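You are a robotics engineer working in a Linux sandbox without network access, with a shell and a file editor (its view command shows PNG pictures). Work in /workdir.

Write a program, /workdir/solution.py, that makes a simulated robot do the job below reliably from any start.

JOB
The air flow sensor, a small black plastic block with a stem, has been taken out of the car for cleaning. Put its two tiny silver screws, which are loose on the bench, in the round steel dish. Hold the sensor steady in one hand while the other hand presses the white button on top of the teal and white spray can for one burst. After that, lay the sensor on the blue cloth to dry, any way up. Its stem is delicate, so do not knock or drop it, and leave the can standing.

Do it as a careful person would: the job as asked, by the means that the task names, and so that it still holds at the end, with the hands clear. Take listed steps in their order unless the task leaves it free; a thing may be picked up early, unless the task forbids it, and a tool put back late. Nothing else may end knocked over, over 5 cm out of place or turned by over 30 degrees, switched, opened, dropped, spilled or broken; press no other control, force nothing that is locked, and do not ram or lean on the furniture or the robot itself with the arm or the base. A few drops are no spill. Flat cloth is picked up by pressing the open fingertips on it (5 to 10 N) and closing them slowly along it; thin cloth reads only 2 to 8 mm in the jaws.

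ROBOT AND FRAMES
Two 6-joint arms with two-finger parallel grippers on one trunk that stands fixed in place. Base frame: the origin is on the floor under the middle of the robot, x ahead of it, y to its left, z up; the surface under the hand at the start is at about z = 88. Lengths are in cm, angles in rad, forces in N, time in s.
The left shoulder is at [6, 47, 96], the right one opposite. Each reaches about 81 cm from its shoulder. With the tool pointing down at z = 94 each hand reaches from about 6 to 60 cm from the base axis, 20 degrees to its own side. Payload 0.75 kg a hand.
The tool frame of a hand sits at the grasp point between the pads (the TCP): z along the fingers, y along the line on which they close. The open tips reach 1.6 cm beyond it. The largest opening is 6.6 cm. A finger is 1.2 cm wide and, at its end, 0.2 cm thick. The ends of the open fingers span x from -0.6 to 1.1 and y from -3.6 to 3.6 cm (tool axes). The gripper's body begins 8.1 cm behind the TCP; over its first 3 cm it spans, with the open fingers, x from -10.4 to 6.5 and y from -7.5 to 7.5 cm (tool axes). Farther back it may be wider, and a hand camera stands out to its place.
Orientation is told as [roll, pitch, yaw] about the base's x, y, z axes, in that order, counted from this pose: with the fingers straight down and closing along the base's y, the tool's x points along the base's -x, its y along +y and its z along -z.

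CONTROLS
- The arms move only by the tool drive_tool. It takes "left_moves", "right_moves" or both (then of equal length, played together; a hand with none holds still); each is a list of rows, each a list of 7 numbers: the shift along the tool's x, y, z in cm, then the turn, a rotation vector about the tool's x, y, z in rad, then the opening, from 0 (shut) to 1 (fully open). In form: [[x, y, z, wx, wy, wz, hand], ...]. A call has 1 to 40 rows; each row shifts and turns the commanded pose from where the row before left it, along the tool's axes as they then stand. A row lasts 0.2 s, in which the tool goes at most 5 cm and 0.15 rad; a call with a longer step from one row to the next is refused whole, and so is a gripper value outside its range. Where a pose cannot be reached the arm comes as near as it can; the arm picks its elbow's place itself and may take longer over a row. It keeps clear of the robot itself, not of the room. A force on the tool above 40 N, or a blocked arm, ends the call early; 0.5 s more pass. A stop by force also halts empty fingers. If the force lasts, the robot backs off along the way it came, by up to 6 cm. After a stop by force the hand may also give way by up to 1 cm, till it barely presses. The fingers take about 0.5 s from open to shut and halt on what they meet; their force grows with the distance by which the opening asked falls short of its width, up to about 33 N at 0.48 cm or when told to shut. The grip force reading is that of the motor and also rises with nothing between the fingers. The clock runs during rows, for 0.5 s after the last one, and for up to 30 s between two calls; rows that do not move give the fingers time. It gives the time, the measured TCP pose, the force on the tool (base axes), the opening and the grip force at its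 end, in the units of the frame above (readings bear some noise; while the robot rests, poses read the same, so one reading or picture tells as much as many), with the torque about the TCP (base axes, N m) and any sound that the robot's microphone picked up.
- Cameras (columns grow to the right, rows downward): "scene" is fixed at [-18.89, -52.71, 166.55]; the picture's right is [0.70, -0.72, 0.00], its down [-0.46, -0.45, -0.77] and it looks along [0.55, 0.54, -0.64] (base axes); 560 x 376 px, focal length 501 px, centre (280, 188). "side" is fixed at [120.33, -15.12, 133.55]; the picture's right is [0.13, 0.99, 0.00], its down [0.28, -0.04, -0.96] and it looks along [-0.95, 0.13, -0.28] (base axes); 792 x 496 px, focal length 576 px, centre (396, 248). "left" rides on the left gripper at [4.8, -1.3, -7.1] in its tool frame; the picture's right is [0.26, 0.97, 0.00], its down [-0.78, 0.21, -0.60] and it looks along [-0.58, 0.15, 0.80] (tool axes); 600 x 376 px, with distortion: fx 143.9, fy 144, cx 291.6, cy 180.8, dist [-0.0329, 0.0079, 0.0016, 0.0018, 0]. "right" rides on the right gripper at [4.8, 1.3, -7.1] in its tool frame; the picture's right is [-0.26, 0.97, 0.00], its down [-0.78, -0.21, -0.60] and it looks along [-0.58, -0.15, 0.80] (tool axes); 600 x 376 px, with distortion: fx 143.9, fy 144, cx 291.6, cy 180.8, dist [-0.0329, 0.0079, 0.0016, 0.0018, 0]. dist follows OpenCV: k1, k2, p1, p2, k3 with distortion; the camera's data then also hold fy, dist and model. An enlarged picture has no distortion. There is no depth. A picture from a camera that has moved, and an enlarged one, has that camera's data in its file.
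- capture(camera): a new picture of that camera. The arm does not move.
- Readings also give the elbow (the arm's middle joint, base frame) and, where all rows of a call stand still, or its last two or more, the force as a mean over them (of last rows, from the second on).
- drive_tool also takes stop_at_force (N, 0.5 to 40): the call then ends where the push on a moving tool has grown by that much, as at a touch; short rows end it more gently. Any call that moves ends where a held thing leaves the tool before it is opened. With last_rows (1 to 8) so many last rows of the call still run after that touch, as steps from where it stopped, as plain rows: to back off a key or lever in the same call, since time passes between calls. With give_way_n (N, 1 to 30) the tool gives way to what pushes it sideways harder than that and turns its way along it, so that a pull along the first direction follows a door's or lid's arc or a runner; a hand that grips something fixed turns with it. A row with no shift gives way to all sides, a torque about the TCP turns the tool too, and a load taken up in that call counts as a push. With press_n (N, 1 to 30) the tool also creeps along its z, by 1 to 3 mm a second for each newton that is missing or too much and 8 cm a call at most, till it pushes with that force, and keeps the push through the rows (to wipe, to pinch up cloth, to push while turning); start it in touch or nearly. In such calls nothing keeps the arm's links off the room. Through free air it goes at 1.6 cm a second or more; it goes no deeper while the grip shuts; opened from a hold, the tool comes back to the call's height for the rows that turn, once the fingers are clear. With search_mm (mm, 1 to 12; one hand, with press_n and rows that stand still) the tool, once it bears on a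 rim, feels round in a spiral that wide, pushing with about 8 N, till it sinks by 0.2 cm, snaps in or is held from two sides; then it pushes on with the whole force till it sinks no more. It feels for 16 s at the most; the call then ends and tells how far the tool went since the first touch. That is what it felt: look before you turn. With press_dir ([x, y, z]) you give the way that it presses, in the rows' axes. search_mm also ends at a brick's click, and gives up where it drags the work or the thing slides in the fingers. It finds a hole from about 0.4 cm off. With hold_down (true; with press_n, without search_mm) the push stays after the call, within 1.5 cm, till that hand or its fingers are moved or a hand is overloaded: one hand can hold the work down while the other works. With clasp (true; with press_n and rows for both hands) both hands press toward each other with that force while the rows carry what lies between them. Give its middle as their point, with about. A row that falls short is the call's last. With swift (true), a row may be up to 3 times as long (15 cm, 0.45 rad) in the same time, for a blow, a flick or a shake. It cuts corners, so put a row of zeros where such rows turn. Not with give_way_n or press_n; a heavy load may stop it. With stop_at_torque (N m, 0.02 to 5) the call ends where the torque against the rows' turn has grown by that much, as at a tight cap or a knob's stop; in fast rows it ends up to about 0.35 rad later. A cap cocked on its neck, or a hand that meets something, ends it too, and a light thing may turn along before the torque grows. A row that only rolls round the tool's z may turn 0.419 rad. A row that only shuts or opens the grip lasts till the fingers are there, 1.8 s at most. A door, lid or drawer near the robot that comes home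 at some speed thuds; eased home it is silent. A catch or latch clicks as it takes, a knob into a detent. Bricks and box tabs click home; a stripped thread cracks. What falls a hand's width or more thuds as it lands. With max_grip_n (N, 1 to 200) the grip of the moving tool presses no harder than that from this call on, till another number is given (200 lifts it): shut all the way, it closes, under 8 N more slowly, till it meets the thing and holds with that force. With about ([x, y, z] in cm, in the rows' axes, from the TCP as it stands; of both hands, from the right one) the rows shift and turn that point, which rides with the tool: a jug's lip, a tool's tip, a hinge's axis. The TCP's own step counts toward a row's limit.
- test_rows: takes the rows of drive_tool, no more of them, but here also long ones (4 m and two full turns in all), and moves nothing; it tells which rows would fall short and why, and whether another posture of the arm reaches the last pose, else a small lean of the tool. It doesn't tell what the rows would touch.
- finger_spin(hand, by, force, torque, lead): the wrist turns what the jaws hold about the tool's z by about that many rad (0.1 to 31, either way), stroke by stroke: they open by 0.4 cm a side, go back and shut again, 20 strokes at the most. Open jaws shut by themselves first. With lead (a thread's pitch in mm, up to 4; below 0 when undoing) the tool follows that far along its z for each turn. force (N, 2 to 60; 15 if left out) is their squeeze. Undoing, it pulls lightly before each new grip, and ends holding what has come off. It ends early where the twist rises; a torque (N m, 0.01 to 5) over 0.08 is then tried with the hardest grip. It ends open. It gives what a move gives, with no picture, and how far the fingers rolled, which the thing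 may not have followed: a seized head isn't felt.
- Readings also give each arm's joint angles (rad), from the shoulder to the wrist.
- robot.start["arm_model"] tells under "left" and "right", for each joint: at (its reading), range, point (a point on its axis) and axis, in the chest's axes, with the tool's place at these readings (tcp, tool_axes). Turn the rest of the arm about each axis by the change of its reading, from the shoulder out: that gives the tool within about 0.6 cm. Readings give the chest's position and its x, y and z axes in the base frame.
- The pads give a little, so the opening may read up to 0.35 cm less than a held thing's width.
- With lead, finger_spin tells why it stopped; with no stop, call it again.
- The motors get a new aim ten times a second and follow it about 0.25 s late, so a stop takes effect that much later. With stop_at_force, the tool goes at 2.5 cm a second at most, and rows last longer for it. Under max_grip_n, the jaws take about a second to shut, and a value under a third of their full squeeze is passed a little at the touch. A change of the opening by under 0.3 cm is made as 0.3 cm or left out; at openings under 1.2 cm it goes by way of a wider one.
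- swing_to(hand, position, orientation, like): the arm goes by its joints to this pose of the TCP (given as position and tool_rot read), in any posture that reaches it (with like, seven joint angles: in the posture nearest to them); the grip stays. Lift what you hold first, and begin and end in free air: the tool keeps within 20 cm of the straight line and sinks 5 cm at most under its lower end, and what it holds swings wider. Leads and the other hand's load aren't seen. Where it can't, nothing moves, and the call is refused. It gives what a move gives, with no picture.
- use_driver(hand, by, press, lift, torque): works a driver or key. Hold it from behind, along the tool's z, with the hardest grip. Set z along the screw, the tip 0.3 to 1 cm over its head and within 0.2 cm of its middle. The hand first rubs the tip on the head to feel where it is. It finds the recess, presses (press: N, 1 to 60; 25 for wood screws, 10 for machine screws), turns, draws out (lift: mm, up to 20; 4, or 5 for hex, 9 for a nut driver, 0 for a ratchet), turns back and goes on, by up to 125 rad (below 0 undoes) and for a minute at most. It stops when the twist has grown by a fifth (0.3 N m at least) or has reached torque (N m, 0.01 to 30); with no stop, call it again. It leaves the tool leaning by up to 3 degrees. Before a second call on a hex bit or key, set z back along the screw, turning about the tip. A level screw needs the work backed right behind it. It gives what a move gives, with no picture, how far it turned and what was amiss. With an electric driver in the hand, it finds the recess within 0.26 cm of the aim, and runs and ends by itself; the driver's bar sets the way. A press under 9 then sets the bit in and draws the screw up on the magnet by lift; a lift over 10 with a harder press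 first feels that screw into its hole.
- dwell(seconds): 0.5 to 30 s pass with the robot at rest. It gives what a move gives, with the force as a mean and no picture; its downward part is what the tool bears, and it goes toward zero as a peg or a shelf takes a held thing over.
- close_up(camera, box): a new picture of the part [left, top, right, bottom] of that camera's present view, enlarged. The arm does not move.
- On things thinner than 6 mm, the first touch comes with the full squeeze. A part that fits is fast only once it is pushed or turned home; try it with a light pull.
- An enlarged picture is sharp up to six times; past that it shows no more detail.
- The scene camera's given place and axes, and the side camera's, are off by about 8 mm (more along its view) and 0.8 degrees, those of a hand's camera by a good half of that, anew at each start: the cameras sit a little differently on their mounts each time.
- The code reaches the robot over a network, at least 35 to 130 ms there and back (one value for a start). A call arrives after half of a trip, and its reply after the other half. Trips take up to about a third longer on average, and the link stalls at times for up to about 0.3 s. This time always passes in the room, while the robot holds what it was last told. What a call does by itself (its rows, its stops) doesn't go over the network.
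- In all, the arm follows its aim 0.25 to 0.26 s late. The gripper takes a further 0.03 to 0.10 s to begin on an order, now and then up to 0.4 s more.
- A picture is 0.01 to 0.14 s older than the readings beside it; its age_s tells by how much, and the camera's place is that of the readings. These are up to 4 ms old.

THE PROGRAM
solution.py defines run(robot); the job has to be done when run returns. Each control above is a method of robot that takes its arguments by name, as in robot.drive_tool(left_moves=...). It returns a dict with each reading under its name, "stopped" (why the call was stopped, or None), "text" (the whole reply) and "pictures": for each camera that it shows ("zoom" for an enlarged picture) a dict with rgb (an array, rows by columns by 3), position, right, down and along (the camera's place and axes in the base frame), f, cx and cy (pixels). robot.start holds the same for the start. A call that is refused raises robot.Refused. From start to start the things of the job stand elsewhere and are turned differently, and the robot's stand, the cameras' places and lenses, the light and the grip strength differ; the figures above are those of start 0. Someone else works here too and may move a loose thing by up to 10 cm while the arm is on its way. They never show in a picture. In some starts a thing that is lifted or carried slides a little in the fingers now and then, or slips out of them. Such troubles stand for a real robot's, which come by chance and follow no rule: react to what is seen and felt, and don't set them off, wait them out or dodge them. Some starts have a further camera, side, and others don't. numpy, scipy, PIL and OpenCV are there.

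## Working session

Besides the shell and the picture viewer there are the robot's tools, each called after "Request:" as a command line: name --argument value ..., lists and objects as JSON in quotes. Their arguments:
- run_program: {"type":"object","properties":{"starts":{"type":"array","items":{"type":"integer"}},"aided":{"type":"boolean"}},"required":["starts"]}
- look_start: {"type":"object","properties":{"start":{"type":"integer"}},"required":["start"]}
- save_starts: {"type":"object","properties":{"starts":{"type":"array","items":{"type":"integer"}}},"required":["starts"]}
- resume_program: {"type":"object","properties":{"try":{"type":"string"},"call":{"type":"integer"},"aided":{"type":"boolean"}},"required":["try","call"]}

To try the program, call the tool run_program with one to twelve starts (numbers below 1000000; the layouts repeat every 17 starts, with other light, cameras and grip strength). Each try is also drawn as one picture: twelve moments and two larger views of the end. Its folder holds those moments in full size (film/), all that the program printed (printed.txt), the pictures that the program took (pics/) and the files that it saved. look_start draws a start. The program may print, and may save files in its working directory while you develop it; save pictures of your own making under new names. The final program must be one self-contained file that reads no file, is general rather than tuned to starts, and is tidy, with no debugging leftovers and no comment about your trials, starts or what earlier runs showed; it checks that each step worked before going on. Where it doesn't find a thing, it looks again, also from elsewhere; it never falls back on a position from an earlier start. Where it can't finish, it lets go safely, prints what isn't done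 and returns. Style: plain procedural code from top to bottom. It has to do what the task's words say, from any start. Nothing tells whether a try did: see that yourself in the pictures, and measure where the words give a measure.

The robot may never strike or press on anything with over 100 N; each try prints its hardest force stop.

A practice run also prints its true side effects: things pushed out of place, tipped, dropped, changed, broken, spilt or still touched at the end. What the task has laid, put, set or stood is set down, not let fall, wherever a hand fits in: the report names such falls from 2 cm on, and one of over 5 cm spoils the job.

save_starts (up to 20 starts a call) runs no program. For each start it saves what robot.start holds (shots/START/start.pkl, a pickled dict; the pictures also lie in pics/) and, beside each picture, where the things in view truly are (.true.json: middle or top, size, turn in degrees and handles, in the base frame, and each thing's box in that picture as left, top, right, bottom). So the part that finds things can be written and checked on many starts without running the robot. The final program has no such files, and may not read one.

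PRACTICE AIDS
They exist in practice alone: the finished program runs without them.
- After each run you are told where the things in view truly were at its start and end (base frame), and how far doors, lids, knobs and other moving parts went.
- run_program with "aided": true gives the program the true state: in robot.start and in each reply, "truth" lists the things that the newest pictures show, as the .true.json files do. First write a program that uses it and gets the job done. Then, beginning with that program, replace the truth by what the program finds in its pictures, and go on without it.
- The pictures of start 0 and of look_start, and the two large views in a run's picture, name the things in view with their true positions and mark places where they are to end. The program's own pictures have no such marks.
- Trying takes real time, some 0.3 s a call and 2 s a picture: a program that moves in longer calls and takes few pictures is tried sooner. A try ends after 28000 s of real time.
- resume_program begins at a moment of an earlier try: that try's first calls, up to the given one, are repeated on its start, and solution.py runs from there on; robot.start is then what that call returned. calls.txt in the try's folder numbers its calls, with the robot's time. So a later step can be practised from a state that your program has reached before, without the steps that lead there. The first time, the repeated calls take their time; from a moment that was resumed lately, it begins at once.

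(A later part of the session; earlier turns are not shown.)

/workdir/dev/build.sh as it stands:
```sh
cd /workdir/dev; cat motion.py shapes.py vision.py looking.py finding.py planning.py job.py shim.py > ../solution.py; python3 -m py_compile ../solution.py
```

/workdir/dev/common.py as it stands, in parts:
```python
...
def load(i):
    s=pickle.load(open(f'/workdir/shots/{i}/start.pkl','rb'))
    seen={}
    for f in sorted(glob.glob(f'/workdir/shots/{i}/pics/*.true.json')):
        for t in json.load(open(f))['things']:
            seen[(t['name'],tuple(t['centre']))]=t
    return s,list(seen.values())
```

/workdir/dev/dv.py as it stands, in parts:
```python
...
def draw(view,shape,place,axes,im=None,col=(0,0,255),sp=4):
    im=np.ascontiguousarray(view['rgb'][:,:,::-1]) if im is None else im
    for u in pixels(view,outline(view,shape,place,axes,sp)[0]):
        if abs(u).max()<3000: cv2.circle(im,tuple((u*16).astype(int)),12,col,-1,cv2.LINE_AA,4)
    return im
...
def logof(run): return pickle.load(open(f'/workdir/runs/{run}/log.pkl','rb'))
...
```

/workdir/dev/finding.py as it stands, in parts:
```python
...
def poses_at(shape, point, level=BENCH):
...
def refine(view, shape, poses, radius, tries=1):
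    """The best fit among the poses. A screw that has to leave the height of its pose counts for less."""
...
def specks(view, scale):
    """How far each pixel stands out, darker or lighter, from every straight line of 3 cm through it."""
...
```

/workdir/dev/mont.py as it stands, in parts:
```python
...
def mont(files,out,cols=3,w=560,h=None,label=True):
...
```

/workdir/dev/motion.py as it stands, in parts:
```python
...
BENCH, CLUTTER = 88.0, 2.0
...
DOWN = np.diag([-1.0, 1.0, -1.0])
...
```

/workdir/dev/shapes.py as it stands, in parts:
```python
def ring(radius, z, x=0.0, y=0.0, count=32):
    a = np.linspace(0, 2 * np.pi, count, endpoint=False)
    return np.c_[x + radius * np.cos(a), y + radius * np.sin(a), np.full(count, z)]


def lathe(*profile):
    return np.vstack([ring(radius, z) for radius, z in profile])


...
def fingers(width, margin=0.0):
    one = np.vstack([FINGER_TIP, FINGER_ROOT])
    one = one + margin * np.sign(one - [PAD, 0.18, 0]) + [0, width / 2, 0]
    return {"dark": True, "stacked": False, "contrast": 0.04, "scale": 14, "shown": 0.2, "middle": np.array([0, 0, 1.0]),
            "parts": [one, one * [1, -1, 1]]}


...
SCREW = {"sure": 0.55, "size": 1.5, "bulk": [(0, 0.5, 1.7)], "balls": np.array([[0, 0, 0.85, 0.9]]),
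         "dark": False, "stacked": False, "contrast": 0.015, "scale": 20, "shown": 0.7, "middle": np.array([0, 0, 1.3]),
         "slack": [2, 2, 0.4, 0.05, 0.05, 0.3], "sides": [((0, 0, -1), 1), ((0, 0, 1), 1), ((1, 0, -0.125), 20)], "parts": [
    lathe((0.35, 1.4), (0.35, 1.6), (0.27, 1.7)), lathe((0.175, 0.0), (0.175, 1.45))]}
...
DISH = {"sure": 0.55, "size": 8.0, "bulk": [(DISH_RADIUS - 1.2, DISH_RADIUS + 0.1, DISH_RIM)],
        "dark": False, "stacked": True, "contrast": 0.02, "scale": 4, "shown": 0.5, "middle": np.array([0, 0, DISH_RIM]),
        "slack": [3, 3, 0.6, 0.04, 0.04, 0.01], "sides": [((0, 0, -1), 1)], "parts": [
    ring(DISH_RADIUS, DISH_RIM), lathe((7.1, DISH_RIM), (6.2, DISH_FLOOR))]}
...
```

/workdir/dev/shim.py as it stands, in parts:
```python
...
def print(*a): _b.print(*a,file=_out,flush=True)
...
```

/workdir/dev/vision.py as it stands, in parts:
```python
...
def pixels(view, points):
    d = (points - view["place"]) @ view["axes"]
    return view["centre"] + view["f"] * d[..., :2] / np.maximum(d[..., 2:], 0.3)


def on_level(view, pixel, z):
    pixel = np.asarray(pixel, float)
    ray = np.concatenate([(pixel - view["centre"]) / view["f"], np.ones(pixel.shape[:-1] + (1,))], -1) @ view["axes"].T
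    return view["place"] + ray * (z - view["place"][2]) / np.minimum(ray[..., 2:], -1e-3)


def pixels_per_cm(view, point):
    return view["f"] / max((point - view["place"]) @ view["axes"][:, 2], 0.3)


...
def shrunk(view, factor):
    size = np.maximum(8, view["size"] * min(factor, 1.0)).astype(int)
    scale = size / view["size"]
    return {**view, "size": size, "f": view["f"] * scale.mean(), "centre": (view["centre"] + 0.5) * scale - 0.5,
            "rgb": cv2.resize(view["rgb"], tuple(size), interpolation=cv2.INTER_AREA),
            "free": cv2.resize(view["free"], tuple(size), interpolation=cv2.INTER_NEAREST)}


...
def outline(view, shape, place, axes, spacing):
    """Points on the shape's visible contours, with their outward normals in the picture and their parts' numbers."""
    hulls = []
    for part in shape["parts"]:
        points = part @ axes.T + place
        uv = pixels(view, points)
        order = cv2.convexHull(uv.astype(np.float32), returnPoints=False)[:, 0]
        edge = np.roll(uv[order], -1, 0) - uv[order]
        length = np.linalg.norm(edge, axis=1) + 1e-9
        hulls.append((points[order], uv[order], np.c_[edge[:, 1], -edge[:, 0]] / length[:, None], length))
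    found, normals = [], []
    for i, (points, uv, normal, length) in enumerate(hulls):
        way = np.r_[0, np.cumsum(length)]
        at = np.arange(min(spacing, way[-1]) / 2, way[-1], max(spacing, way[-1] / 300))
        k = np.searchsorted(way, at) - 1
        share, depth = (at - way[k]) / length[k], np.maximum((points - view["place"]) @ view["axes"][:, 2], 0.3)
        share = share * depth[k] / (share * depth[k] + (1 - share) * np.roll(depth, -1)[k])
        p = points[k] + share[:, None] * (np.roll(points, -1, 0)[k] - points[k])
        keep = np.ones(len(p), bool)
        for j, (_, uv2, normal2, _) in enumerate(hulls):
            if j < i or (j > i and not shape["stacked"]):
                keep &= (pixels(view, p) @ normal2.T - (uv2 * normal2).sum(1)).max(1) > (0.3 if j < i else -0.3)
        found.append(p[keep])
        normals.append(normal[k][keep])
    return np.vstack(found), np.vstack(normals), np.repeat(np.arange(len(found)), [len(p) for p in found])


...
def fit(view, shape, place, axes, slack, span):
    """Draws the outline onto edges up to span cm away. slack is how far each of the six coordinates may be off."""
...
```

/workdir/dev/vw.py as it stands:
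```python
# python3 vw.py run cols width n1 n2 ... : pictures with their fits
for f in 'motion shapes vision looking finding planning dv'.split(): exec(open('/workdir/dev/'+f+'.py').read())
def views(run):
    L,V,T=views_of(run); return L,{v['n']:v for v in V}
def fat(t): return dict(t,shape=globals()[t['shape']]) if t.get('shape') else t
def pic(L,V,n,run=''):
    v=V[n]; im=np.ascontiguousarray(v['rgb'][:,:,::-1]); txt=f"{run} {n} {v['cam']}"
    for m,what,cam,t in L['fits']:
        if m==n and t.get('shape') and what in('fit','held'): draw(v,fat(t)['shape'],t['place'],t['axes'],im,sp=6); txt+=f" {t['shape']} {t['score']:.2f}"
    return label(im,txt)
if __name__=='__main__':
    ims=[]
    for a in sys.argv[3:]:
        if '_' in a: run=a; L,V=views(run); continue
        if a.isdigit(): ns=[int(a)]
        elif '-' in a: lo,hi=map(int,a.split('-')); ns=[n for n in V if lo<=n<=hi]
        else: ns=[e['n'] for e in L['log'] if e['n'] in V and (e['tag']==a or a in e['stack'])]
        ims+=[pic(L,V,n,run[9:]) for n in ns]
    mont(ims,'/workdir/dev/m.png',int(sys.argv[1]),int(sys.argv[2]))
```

```bash
cd /workdir/runs && cat 012_start8/dbg.txt
```

```text
MOVE [0, 0, -3] err [-0.8  1.4 -2.7]
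end 6.7 dq [0. 0. 0. 0. 0. 0.] dp [0. 0. 0.] aim-q [ -3 -25  16  16 -19  -9] [14.4, -11.5, 4.1]
 dwell 7.8 dq [ 0.  0.  2.  0. -2.  0.] dp [ 0.   0.2 -0.2] aim-q [ -3 -25  14  16 -17  -9] [9.6, -8.2, 2.5]
 dwell 8.9 dq [ 0.  0.  2.  0. -2.  0.] dp [ 0.   0.3 -0.3] aim-q [ -3 -25  14  16 -17  -9] [7.8, -6.9, 2.4]
 dwell 10.0 dq [ 0.  0.  3.  0. -2.  0.] dp [-0.1  0.4 -0.4] aim-q [ -3 -25  13  16 -17  -9] [6.5, -6.9, 1.4]
 dwell 11.2 dq [ 0.  0.  3.  0. -2.  0.] dp [-0.1  0.5 -0.5] aim-q [ -3 -25  13  16 -17  -9] [6.9, -6.2, 1.3]
 zero 12.2 dq [ 0.  0.  3.  0. -2.  0.] dp [-0.1  0.4 -0.3] aim-q [ -3 -25  13  16 -17  -9] [5.8, -5.0, 1.9]
 zero 13.2 dq [ 0.  0.  3.  0. -4.  0.] dp [-0.1  0.5 -0.4] aim-q [ -3 -25  13  16 -15  -9] [6.0, -5.0, 1.6]
 fing 15.3 dq [ 0.  0.  7.  4. -9.  0.] dp [-0.3  0.1 -1. ] aim-q [ -3 -25   9  12 -10  -9] [9.6, -8.9, 1.5]
 fing 17.1 dq [ -1.  -1.  12.   7. -16.  -4.] dp [-0.1  0.  -2.1] aim-q [ -2 -24   4   9  -3  -5] [9.0, -9.2, 0.1]
MOVE [0.4, 0, 0] err [-0.1  0.6  0.9]
end 18.3 dq [0. 0. 0. 0. 0. 0.] dp [0. 0. 0.] aim-q [ 0 -4 -5 10 -6 -7] [-18.0, 16.0, -4.7]
 dwell 19.5 dq [ 0.  0. -1.  0.  0.  0.] dp [ 0.2 -0.2  0.1] aim-q [ 0 -4 -4 10 -6 -7] [-16.8, 14.0, -3.2]
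 dwell 20.6 dq [ 0.  0. -1.  0.  0.  0.] dp [ 0.4 -0.3  0.3] aim-q [ 0 -4 -4 10 -6 -7] [-14.9, 13.6, -2.8]
 dwell 21.7 dq [ 0.  0. -3.  0.  0.  0.] dp [ 0.5 -0.5  0.4] aim-q [ 0 -4 -2 10 -6 -7] [-13.7, 11.8, -2.7]
 dwell 22.9 dq [ 0.  2. -3.  0.  0.  0.] dp [ 0.7 -0.7  0.6] aim-q [ 0 -6 -2 10 -6 -7] [-12.3, 11.2, -2.0]
 zero 23.9 dq [ 0.  2. -5.  0.  0.  0.] dp [ 0.8 -0.9  0.7] aim-q [ 0 -6  0 10 -6 -7] [-12.7, 10.7, -1.0]
 zero 24.9 dq [ 0.  2. -5. -1.  0.  0.] dp [ 0.8 -0.9  0.7] aim-q [ 0 -6  0 11 -6 -7] [-11.4, 10.3, -0.6]
 fing 26.9 dq [ 0.  2. -5. -1.  0.  0.] dp [ 1.1 -1.1  0.5] aim-q [ 0 -6  0 11 -6 -7] [0.1, 0.3, 3.9]
 fing 29.5 dq [ 0.  4. -8. -1.  0.  0.] dp [ 1.7 -1.4  0.3] aim-q [ 0 -8  3 11 -6 -7] [4.1, -3.3, 4.2]
MOVE [-0.4, 0, 0.3] err [-0.3 -0.8 -4.5]
end 30.7 dq [0. 0. 0. 0. 0. 0.] dp [0. 0. 0.] aim-q [  2 -45   9  15  -3  -2] [18.3, -15.6, -1.2]
 dwell 31.9 dq [ 0. -1.  0.  0.  0.  0.] dp [-0.2  0.1  0.1] aim-q [  2 -44   9  15  -3  -2] [17.7, -14.2, -1.5]
 dwell 33.0 dq [ 0. -1.  2.  0.  0.  0.] dp [-0.4  0.1  0.2] aim-q [  2 -44   7  15  -3  -2] [16.2, -13.4, -1.4]
 dwell 34.1 dq [ 0. -1.  2.  0.  0.  0.] dp [-0.8  0.3  0.3] aim-q [  2 -44   7  15  -3  -2] [15.2, -11.9, -1.7]
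 dwell 35.3 dq [ 0. -3.  2.  0.  0.  0.] dp [-0.9  0.3  0.5] aim-q [  2 -42   7  15  -3  -2] [14.6, -11.0, -1.9]
 zero 36.3 dq [ 0. -3.  3.  0.  0.  0.] dp [-1.1  0.3  0.6] aim-q [  2 -42   6  15  -3  -2] [13.6, -11.8, -2.5]
 zero 37.3 dq [ 0. -3.  3.  0.  1.  0.] dp [-1.2  0.3  0.8] aim-q [  2 -42   6  15  -4  -2] [10.5, -7.5, -2.6]
 fing 39.4 dq [ 0. -5.  3.  0.  5.  0.] dp [-1.9  0.5  0.8] aim-q [  2 -40   6  15  -8  -2] [6.2, -4.0, -4.7]
 fing 41.2 dq [ 0. -5.  7.  4. -2.  0.] dp [-2.3 -0.1  0.4] aim-q [  2 -40   2  11  -1  -2] [13.7, -10.9, -1.3]
MOVE [0, 0, 3] err [ 0.1 -0.4  0.2]
end 43.2 dq [0. 0. 0. 0. 0. 0.] dp [0. 0. 0.] aim-q [ -2 -49   0   8 -11  -7] [-2.5, 1.4, -9.0]
 dwell 44.4 dq [ 0. -2. -1.  0.  0.  0.] dp [0.2 0.  1.2] aim-q [ -2 -47   1   8 -11  -7] [0.6, 0.5, -8.8]
 dwell 45.5 dq [ 0. -2. -1.  0.  0.  0.] dp [ 0.3 -0.2  1.6] aim-q [ -2 -47   1   8 -11  -7] [0.5, -0.5, -6.8]
 dwell 46.6 dq [ 0. -4. -3.  0.  0.  0.] dp [ 0.6 -0.2  2.6] aim-q [ -2 -45   3   8 -11  -7] [1.3, -1.7, -8.3]
 dwell 47.8 dq [ 0. -4. -3.  0.  0.  0.] dp [ 0.8 -0.5  3.1] aim-q [ -2 -45   3   8 -11  -7] [2.1, -0.7, -6.2]
 zero 48.8 dq [ 0. -4. -5.  0.  0.  0.] dp [ 0.7 -0.4  3.6] aim-q [ -2 -45   5   8 -11  -7] [2.6, -3.0, -5.1]
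 zero 49.8 dq [ 0. -5. -5.  0.  0.  0.] dp [ 0.8 -0.4  4.1] aim-q [ -2 -44   5   8 -11  -7] [2.3, -2.2, -5.4]
 fing 51.9 dq [ 0. -7. -5. -6.  2.  0.] dp [1.6 0.3 5.5] aim-q [ -2 -42   5  14 -13  -7] [-0.3, 1.7, -7.2]
 fing 53.7 dq [ 0. -7. -5. -6. -7.  0.] dp [ 2.4 -0.7  6.5] aim-q [ -2 -42   5  14  -4  -7] [18.3, -14.5, 2.2]
MOVE [0, 0, -3] err [ 0.1 -1.2  6.1]
end 55.9 dq [0. 0. 0. 0. 0. 0.] dp [0. 0. 0.] aim-q [-3  0  7 16 -7 -7] [3.7, -4.0, 5.8]
 dwell 57.1 dq [0. 2. 0. 0. 0. 0.] dp [-0.3  0.1 -0.4] aim-q [-3 -2  7 16 -7 -7] [2.4, -2.3, 6.1]
 dwell 58.2 dq [0. 2. 2. 0. 0. 0.] dp [-0.4  0.2 -0.9] aim-q [-3 -2  5 16 -7 -7] [1.5, -2.5, 5.8]
 dwell 59.4 dq [0. 2. 2. 0. 0. 0.] dp [-0.2  0.3 -1.5] aim-q [-3 -2  5 16 -7 -7] [1.3, -1.1, 5.9]
 dwell 60.5 dq [0. 2. 2. 0. 0. 0.] dp [-0.3  0.4 -1.9] aim-q [-3 -2  5 16 -7 -7] [0.8, -1.7, 4.6]
 zero 61.5 dq [0. 2. 3. 0. 0. 0.] dp [-0.5  0.5 -2.1] aim-q [-3 -2  4 16 -7 -7] [0.0, 0.3, 4.7]
 zero 62.5 dq [0. 3. 3. 0. 0. 0.] dp [-0.5  0.6 -2.5] aim-q [-3 -3  4 16 -7 -7] [-0.4, -0.3, 3.5]
 fing 64.6 dq [0. 3. 3. 0. 0. 0.] dp [-0.5  0.5 -3.1] aim-q [-3 -3  4 16 -7 -7] [-2.5, 2.4, 2.0]
 fing 67.0 dq [0. 3. 3. 1. 4. 0.] dp [-1.   0.7 -3.1] aim-q [ -3  -3   4  15 -11  -7] [-9.4, 7.4, -3.1]
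MOVE [0.3, 0.3, 0] err [-0.1  1.3  0.4]
end 68.2 dq [0. 0. 0. 0. 0. 0.] dp [0. 0. 0.] aim-q [ -4   2  -9  12  -1 -11] [-19.2, 14.6, -3.0]
 dwell 69.5 dq [-1.  1. -1.  0.  0. -2.] dp [0.6 0.3 0. ] aim-q [-3  1 -8 12 -1 -9] [-18.1, 12.5, -3.9]
 dwell 70.7 dq [-1.  1. -3.  0.  0. -2.] dp [0.9 0.3 0.2] aim-q [-3  1 -6 12 -1 -9] [-15.5, 12.3, -2.7]
 dwell 71.8 dq [-1.  1. -3.  0.  2. -2.] dp [1.1 0.2 0.3] aim-q [-3  1 -6 12 -3 -9] [-13.9, 10.5, -2.1]
 dwell 72.9 dq [-1.  1. -5.  0.  2. -2.] dp [1.5 0.3 0.4] aim-q [-3  1 -4 12 -3 -9] [-13.1, 10.6, -0.8]
 zero 74.0 dq [-1.  1. -5.  0.  2. -2.] dp [1.7 0.3 0.5] aim-q [-3  1 -4 12 -3 -9] [-13.5, 8.8, -1.2]
 zero 75.0 dq [-1.  3. -5.  0.  2. -2.] dp [1.8 0.3 0.5] aim-q [-3 -1 -4 12 -3 -9] [-10.2, 8.6, -1.1]
 fing 76.8 dq [-3.  5. -7.  1.  4. -4.] dp [ 2.   0.6 -0.2] aim-q [-1 -3 -2 11 -5 -7] [-2.3, 2.3, 2.9]
 fing 79.2 dq [-3.  5. -8.  3.  9. -4.] dp [ 1.5  0.6 -0.2] aim-q [ -1  -3  -1   9 -10  -7] [-9.9, 8.3, -2.8]
END calls 55 time 79.2 cpu 0
```

```bash
cd /workdir/dev && cat > t21.py <<'E'
exec(open('vw.py').read().split("if __name__")[0])
L=logof('011_start8')
for e in L['log']:
    if 69<=e['n']<=75 and e['call'][0]=='drive_tool':
        p=np.array(e['left_position']); A=Rotation.from_euler('xyz',e['left_tool_rot']).as_matrix()@DOWN
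        print(e['n'],e['stack'][-2:],p,'tips',(np.vstack(fingers(e['left_gripper_width'])['parts'])@A.T+p)[:,2].min().round(2),e['left_gripper_width'],e['left_wrist_force'],e['text'][-200:] if e['n']==72 else '')
E
python3 t21.py; python3 vw.py 3 620 011_start8 78 80 83 87 277 284 indish
```

```text
70 ['sink', 'drive'] [37.27 15.3  89.98] tips 88.22 2.98 [2.1, 0.6, 11.3] 
71 ['sink', 'drive'] [37.31 15.3  89.97] tips 88.21 2.95 [1.8, 0.6, 15.7] 
72 ['set_fingers', 'drive'] [37.7  15.36 89.95] tips 88.18 0.65 [4.8, -0.8, 11.8] ht_elbow: [1.8, -46.99, 126.31]
left joints allow a turn about the tool's z of: [2.094, -3.84]
chest position: [-0.0, -0.0, 96.0]
chest axes: [[1.0, 0.0, 0.0001], [0.0, 1.0, 0.0], [-0.0001, 0.0, 1.0]]
73 ['follow', 'drive'] [37.7  15.37 91.78] tips 90.01 0.65 [-0.7, 2.1, -9.6] 
74 ['follow', 'drive'] [37.11 17.   99.54] tips 97.77 0.65 [-1.5, -0.5, -9.4] 
75 ['follow', 'drive'] [ 59.26  17.32 101.45] tips 99.77 0.65 [-16.5, 8.2, -3.3] 
```

View /workdir/dev/m.png

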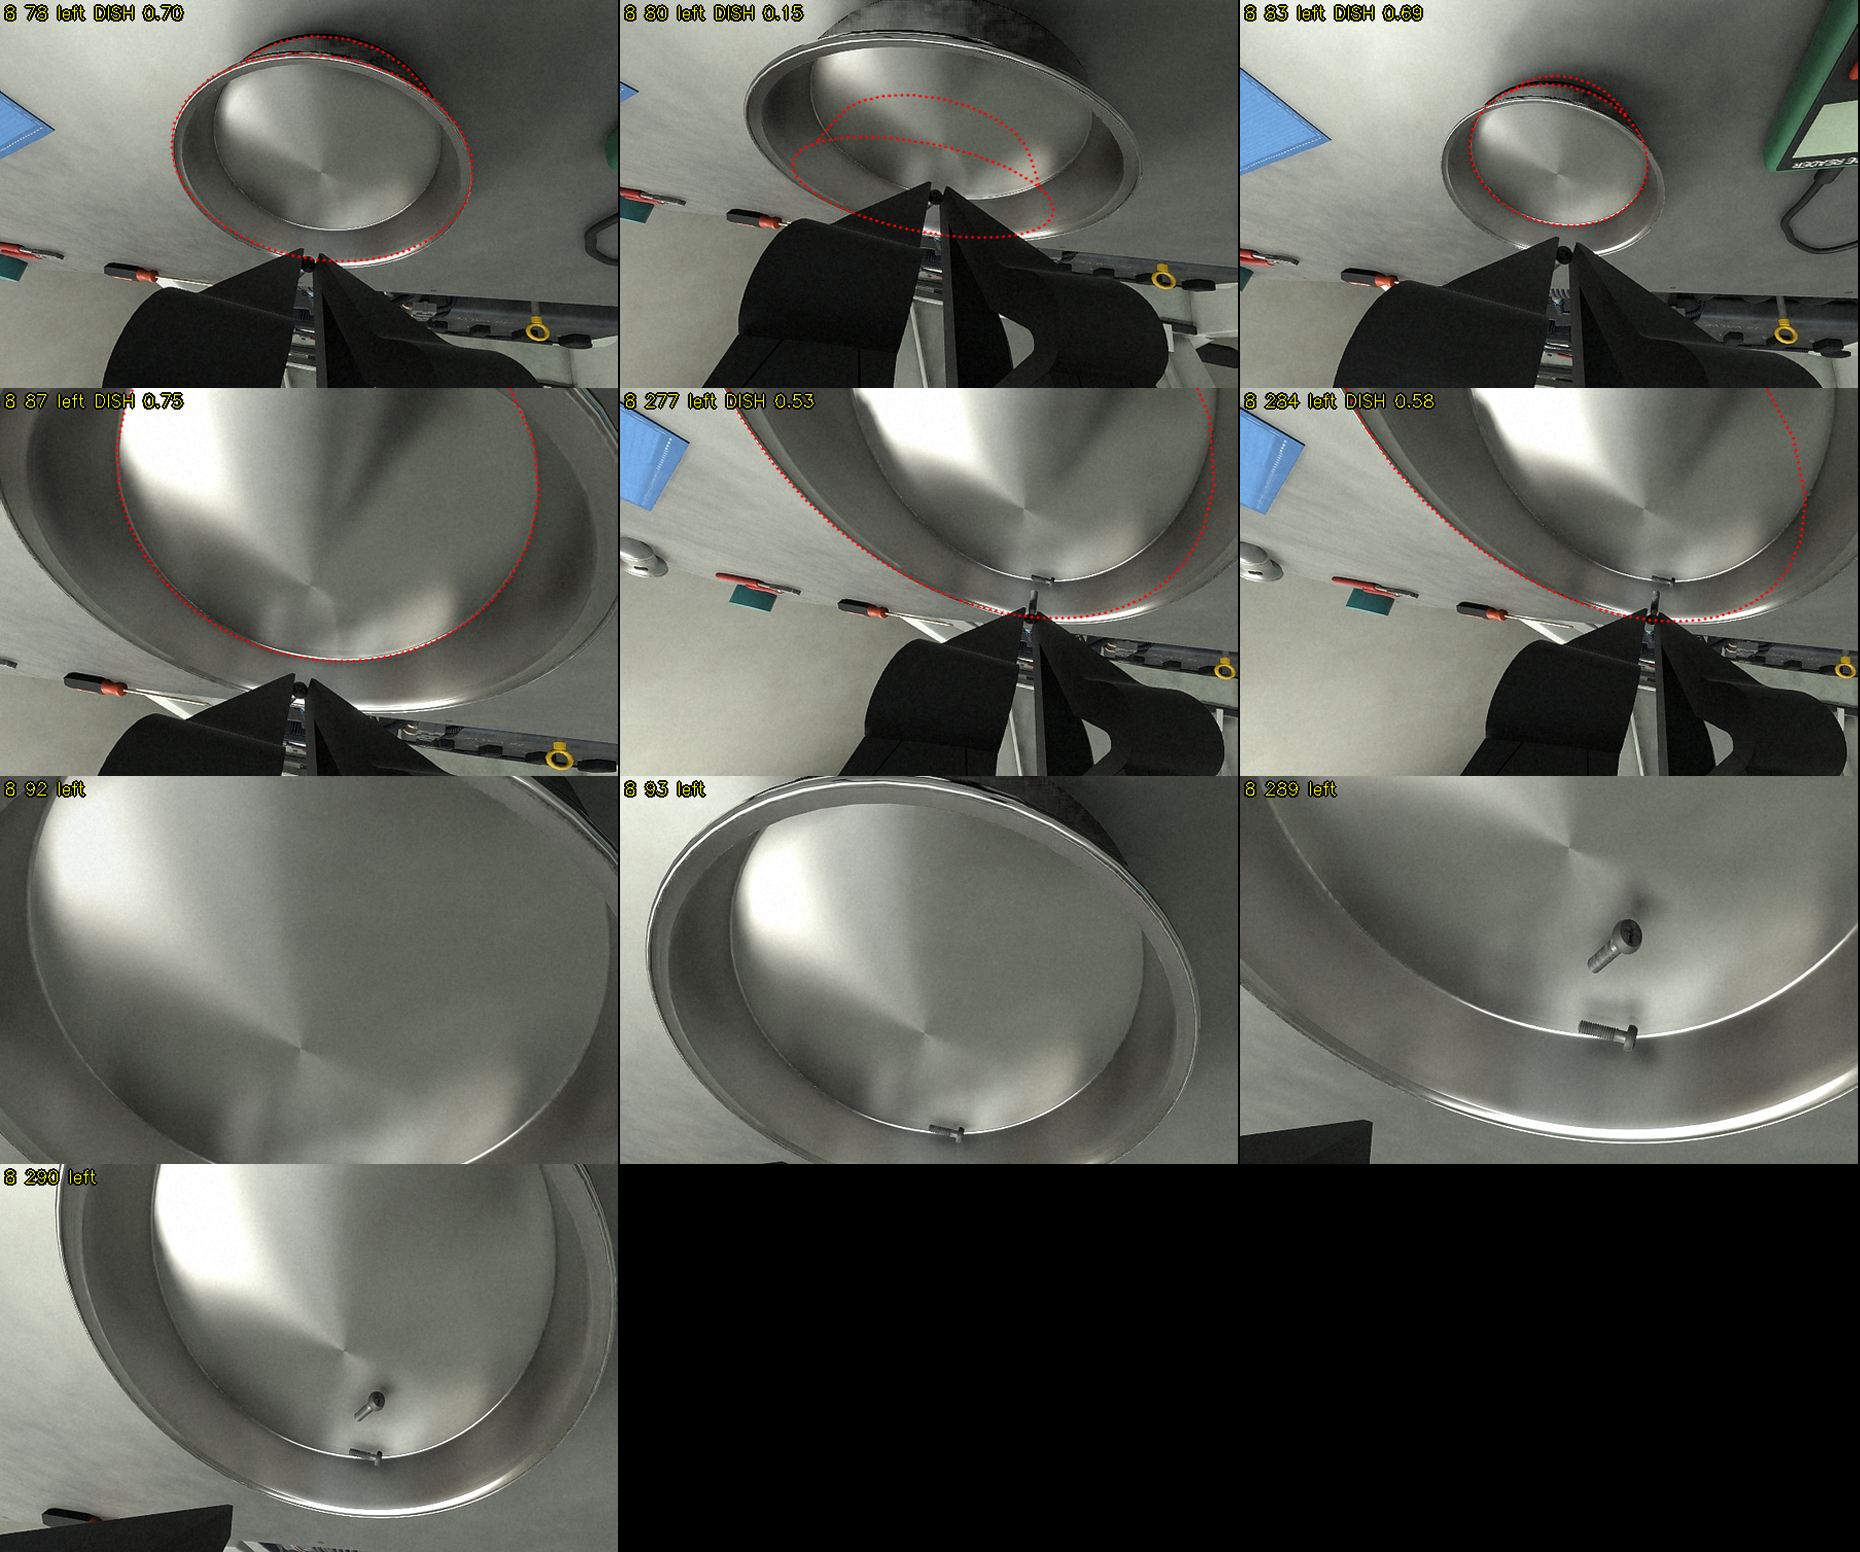

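```bash
cd /workdir/dev && python3 vw.py 3 620 011_start8 121 144 213 250 252 162 163 236 113
```

```text
(no output)
```

View /workdir/dev/m.png

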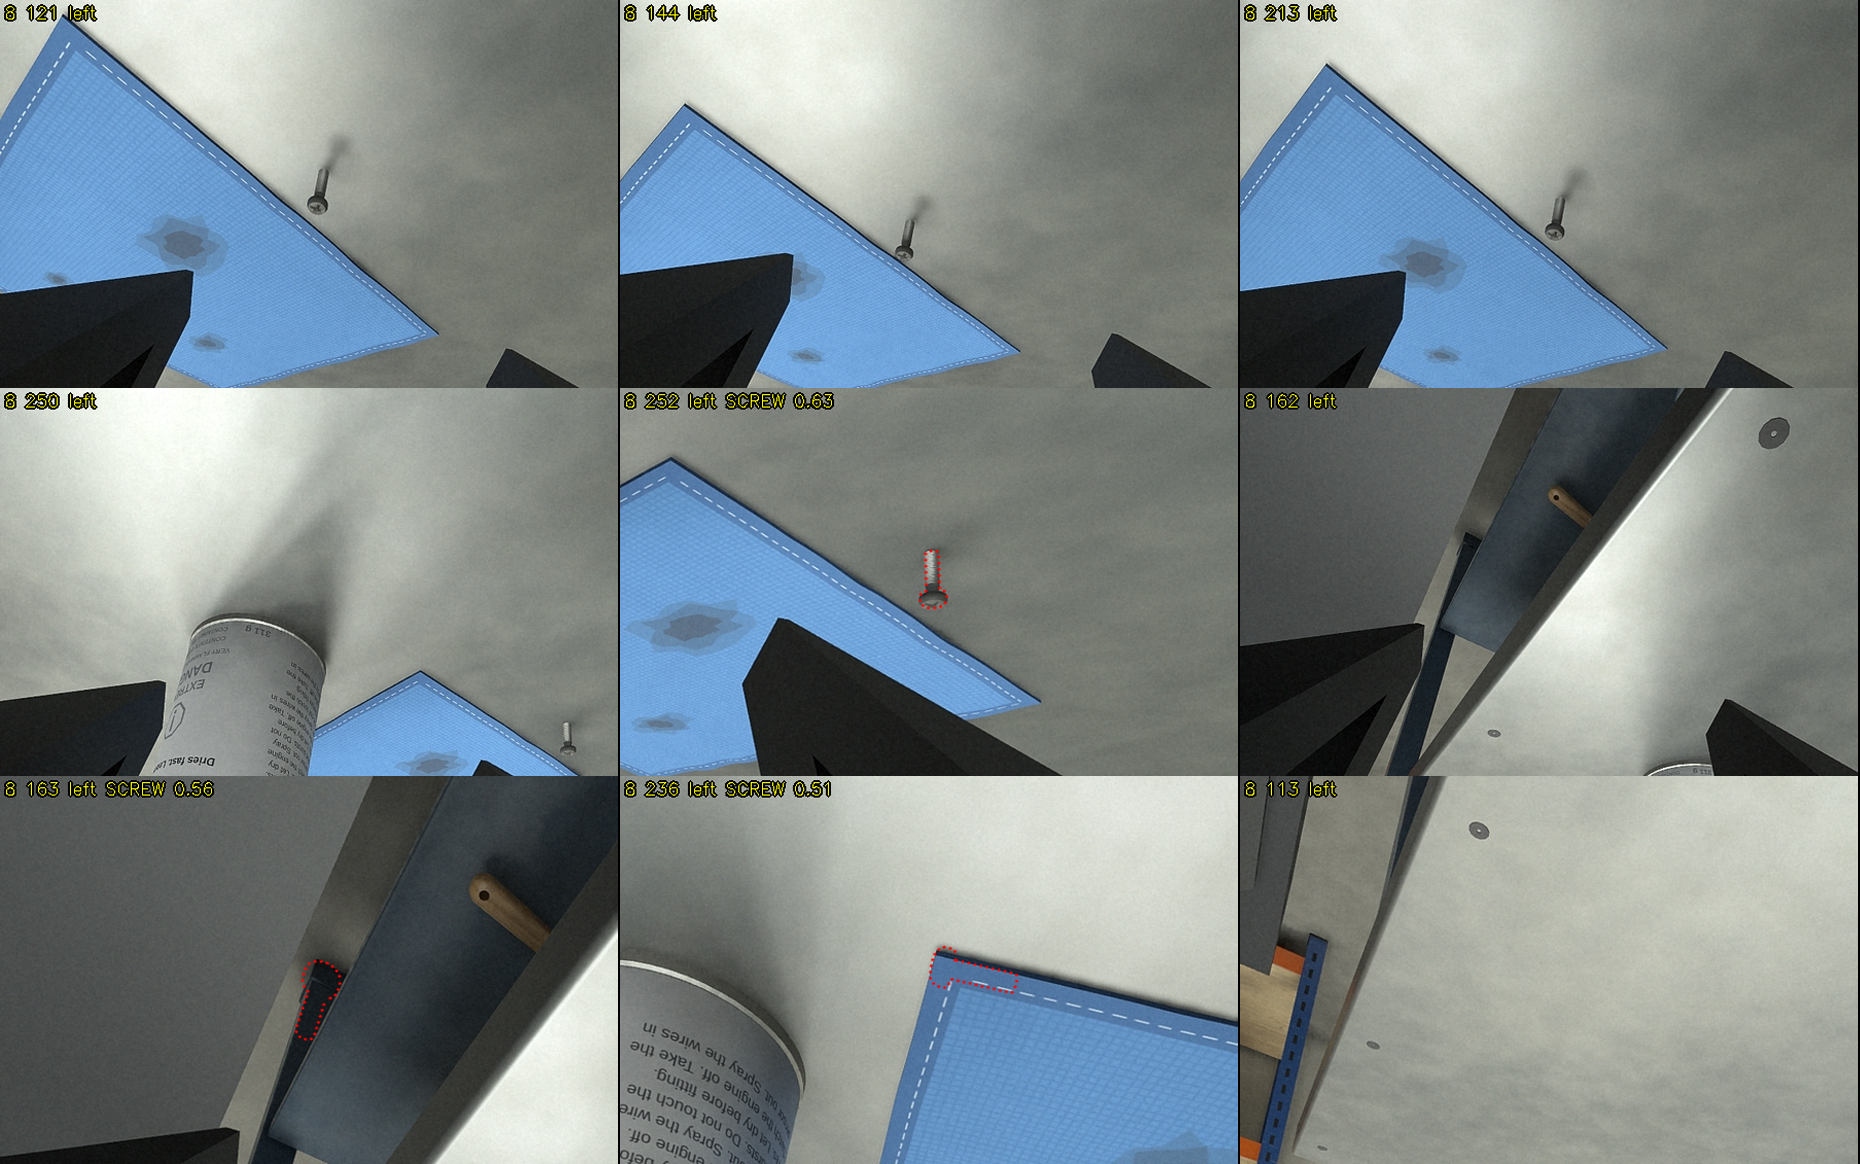

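```bash
cd /workdir/dev && cat > t22.py <<'E'
exec(open('vw.py').read().split("if __name__")[0])
L,V=views('011_start8'); ims=[]
for n in (121,144,213):
    view=V[n]
    scale = pixels_per_cm(view, on_level(view, view["size"] / 2, BENCH)); print(scale)
    view = shrunk(view, 16 / scale); scale = np.clip(scale, 8, 16)
    sp=cv2.blur(specks(view, scale), (3, 3))
    marked = cv2.dilate((sp > 0.11).astype(np.uint8), np.ones((int(0.5 * scale),) * 2))
    im=view['rgb'][:,:,::-1].copy(); im[marked>0,2]=255; ims.append(im)
    t0=time.time(); f=refine(V[n],SCREW,poses_at(SCREW,np.array([51,-5,88.])),4,4); print(f['score'],f['place'],time.time()-t0)
mont(ims,'m.png',3,600)
E
python3 t22.py; cat t11.py
```

```text
24.422711566005113
0.8361092080952842 [50.36 -4.77 88.03] 0.16429519653320312
24.80348438518457
0.7887969071609974 [50.55 -5.02 88.03] 0.1259446144104004
24.6489646057723
0.824809530427467 [50.5  -4.83 88.03] 0.11247515678405762
for f in 'motion shapes vision looking finding dv'.split(): exec(open(f+'.py').read())
def crop(v,f,half,txt):
    im=draw(v,f['shape'],f['place'],f['axes'],sp=5); c=pixels(v,middle_of(f)); r=int(half*pixels_per_cm(v,middle_of(f)))+2
    raw=cv2.getRectSubPix(np.ascontiguousarray(v['rgb'][:,:,::-1]),(2*r,2*r),tuple(map(float,c))); im=cv2.resize(raw,(160,160),interpolation=cv2.INTER_CUBIC)
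    for u in pixels(v,outline(v,f['shape'],f['place'],f['axes'],r/12)[0]): cv2.circle(im,tuple((((u-c)*80/r+79.5)*16).astype(int)),6,(0,0,255),-1,cv2.LINE_AA,4)
    cv2.putText(im,txt,(2,12),0,0.42,(0,255,255),1); return im
if __name__=='__main__':
  good=[];bad=[];t0=time.time()
  for run in (SURVEY+['008_start21','008_start33'])[int(sys.argv[1])::2]:
    L,V,T=views_of(run,['tile']); S=np.array([t['centre'] for t in T['cross-head screw']]); out=[[] for _ in S]; fb=[]
    things.clear()
    for v in V:
        for f in screws_in(v):
            d=np.linalg.norm((S-f['place'])[:,:2],axis=1); st='S' if f['axes'][2,2]>.8 else 'L'; txt=f"{run[9:]} {v['cam'][:2]}{v['n']} {st} {f['score']:.2f}"
            if d.min()<(3.3 if v['cam'] not in HANDS else 4.2): out[d.argmin()].append(f"{v['cam'][:2]}{st}{f['score']:.2f}"[:].replace('0.','')); good.append((f['score'],crop(v,f,2,txt)))
            else: fb.append(f['score']); bad.append((f['score'],crop(v,f,2,txt)))
    print(run[9:],' | '.join(' '.join(o) for o in out),'|| false',len(fb),np.sort(fb)[::-1][:5])
  print(time.time()-t0)
  good.sort(key=lambda x:x[0]); bad.sort(key=lambda x:-x[0])
  mont([g[1] for g in good[:24]]+[g[1] for g in bad[:48]],f'm{sys.argv[1]}.png',12,160,160)
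```

View /workdir/dev/m.png

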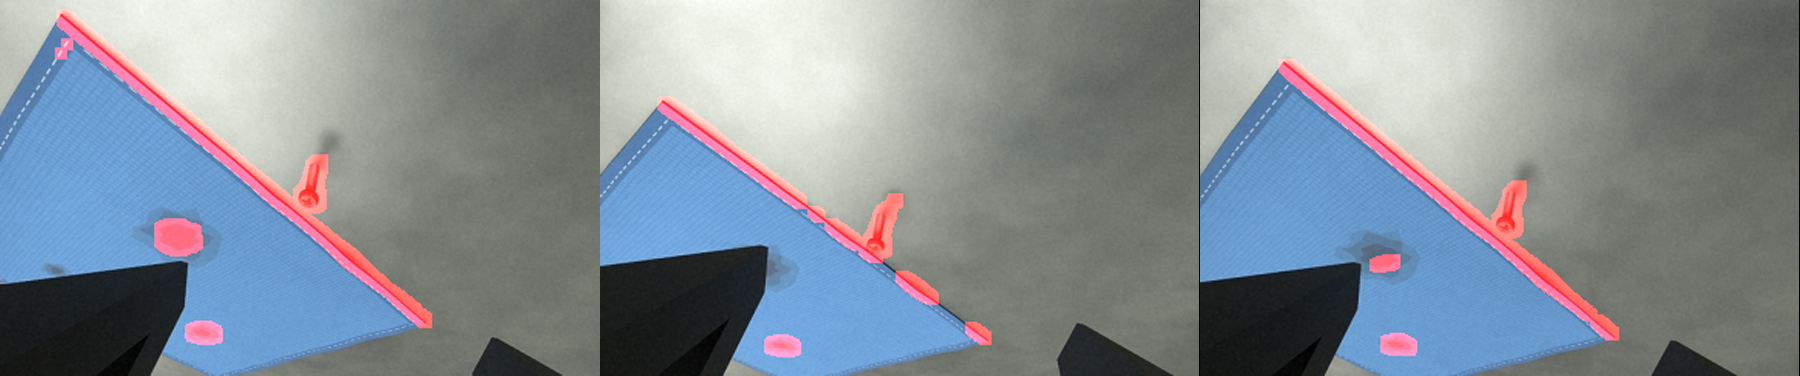

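```bash
cd /workdir/dev && python3 - <<'E'
s=open('vision.py').read()
old='''            if j < i or (j > i and not shape["stacked"]):
                keep &= (pixels(view, p) @ normal2.T - (uv2 * normal2).sum(1)).max(1) > (0.3 if j < i else -0.3)
'''
new='''            outside = (pixels(view, p) @ normal2.T - (uv2 * normal2).sum(1)).max(1)
            if i == shape.get("inner"):
                keep &= j > 0 or outside < -2
            elif j < i or (j > i and not shape["stacked"]):
                keep &= outside > (0.3 if j < i else -0.3)
'''
assert old in s
open('vision.py','w').write(s.replace(old,new))
E
python3 - <<'E'
import json,glob
for t in json.load(open('/workdir/shots/8/pics/000_scene.true.json')) if glob.glob('/workdir/shots/8/pics/000_scene.true.json') else []:
    print(t)
print(glob.glob('/workdir/shots/8/*'))
E
cat > t23.py <<'E'
exec(open('vw.py').read().split("if __name__")[0])
L,V=views('011_start8'); ims=[]
ns=(76,78,80,85,87,93,275,277,290)
def mk(R,zr,r,zf,rb,zb): return {**DISH,"inner":2,"parts":[ring(R,zr,count=48),lathe((R-0.3,zr),(rb,zb)),ring(r,zf,count=48)]}
def ev(p,show=False):
    sh=mk(*p); out=[]
    for n in ns:
        v=V[n]; pl,ax=np.array([66.45,12.8,88.45]),np.eye(3)
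        for sp in (0.8,0.4): sc,pl,ax=fit(v,sh,pl,ax,sh['slack'],sp)
        out.append(sc)
        if show: print(n,round(sc,2),pl,ax[2]); ims.append(draw(v,sh,pl,ax,sp=6))
    return np.mean(out)
p=[7.4,4.1,5.9,1.35,6.3,1.35]
for it in range(3):
    for k in (2,3,4,5):
        c=[(ev(p[:k]+[p[k]+d]+p[k+1:]),p[k]+d) for d in np.array([-3,-2,-1,0,1,2,3])*(0.1 if it==0 else 0.05)]
        p[k]=max(c)[1]; print(k,np.array(c).T[0],p[k])
print(p,ev(p,True)); mont(ims,'m.png',3,620)
E
python3 t23.py
```

```text
time_s
things
['/workdir/shots/8/start.pkl', '/workdir/shots/8/pics']
2 [0.52 0.54 0.55 0.56 0.58 0.63 0.68] 6.2
3 [0.6  0.63 0.67 0.68 0.7  0.69 0.67] 1.4500000000000002
4 [0.7  0.68 0.69 0.7  0.71 0.71 0.69] 6.3999999999999995
5 [0.71 0.71 0.71 0.71 0.7  0.69 0.68] 1.05
2 [0.65 0.67 0.69 0.71 0.72 0.7  0.68] 6.25
3 [0.72 0.72 0.72 0.72 0.7  0.7  0.69] 1.4000000000000001
4 [0.72 0.72 0.73 0.72 0.71 0.69 0.69] 6.35
5 [0.72 0.72 0.73 0.73 0.72 0.72 0.72] 1.0
2 [0.66 0.68 0.71 0.73 0.72 0.69 0.68] 6.25
3 [0.7  0.72 0.72 0.73 0.72 0.71 0.7 ] 1.4000000000000001
4 [0.71 0.72 0.73 0.73 0.72 0.7  0.69] 6.35
5 [0.71 0.72 0.72 0.73 0.73 0.72 0.72] 1.0
76 0.75 [66.67 12.75 88.79] [ 0.03 -0.02  1.  ]
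78 0.77 [66.62 12.82 88.7 ] [ 0.03 -0.02  1.  ]
80 0.72 [66.54 12.88 88.66] [ 0.03 -0.02  1.  ]
85 0.78 [66.61 12.9  88.67] [ 0.02 -0.02  1.  ]
87 0.67 [66.52 12.95 88.58] [ 0.02 -0.02  1.  ]
93 0.75 [66.6  12.89 88.7 ] [ 0.02 -0.02  1.  ]
275 0.79 [66.65 12.82 88.73] [ 0.03 -0.02  1.  ]
277 0.52 [66.6  12.97 88.58] [ 0.02 -0.02  1.  ]
290 0.78 [66.62 12.91 88.66] [ 0.02 -0.02  1.  ]
[7.4, 4.1, np.float64(6.25), np.float64(1.4000000000000001), np.float64(6.35), np.float64(1.0)] 0.7262678126018702
```

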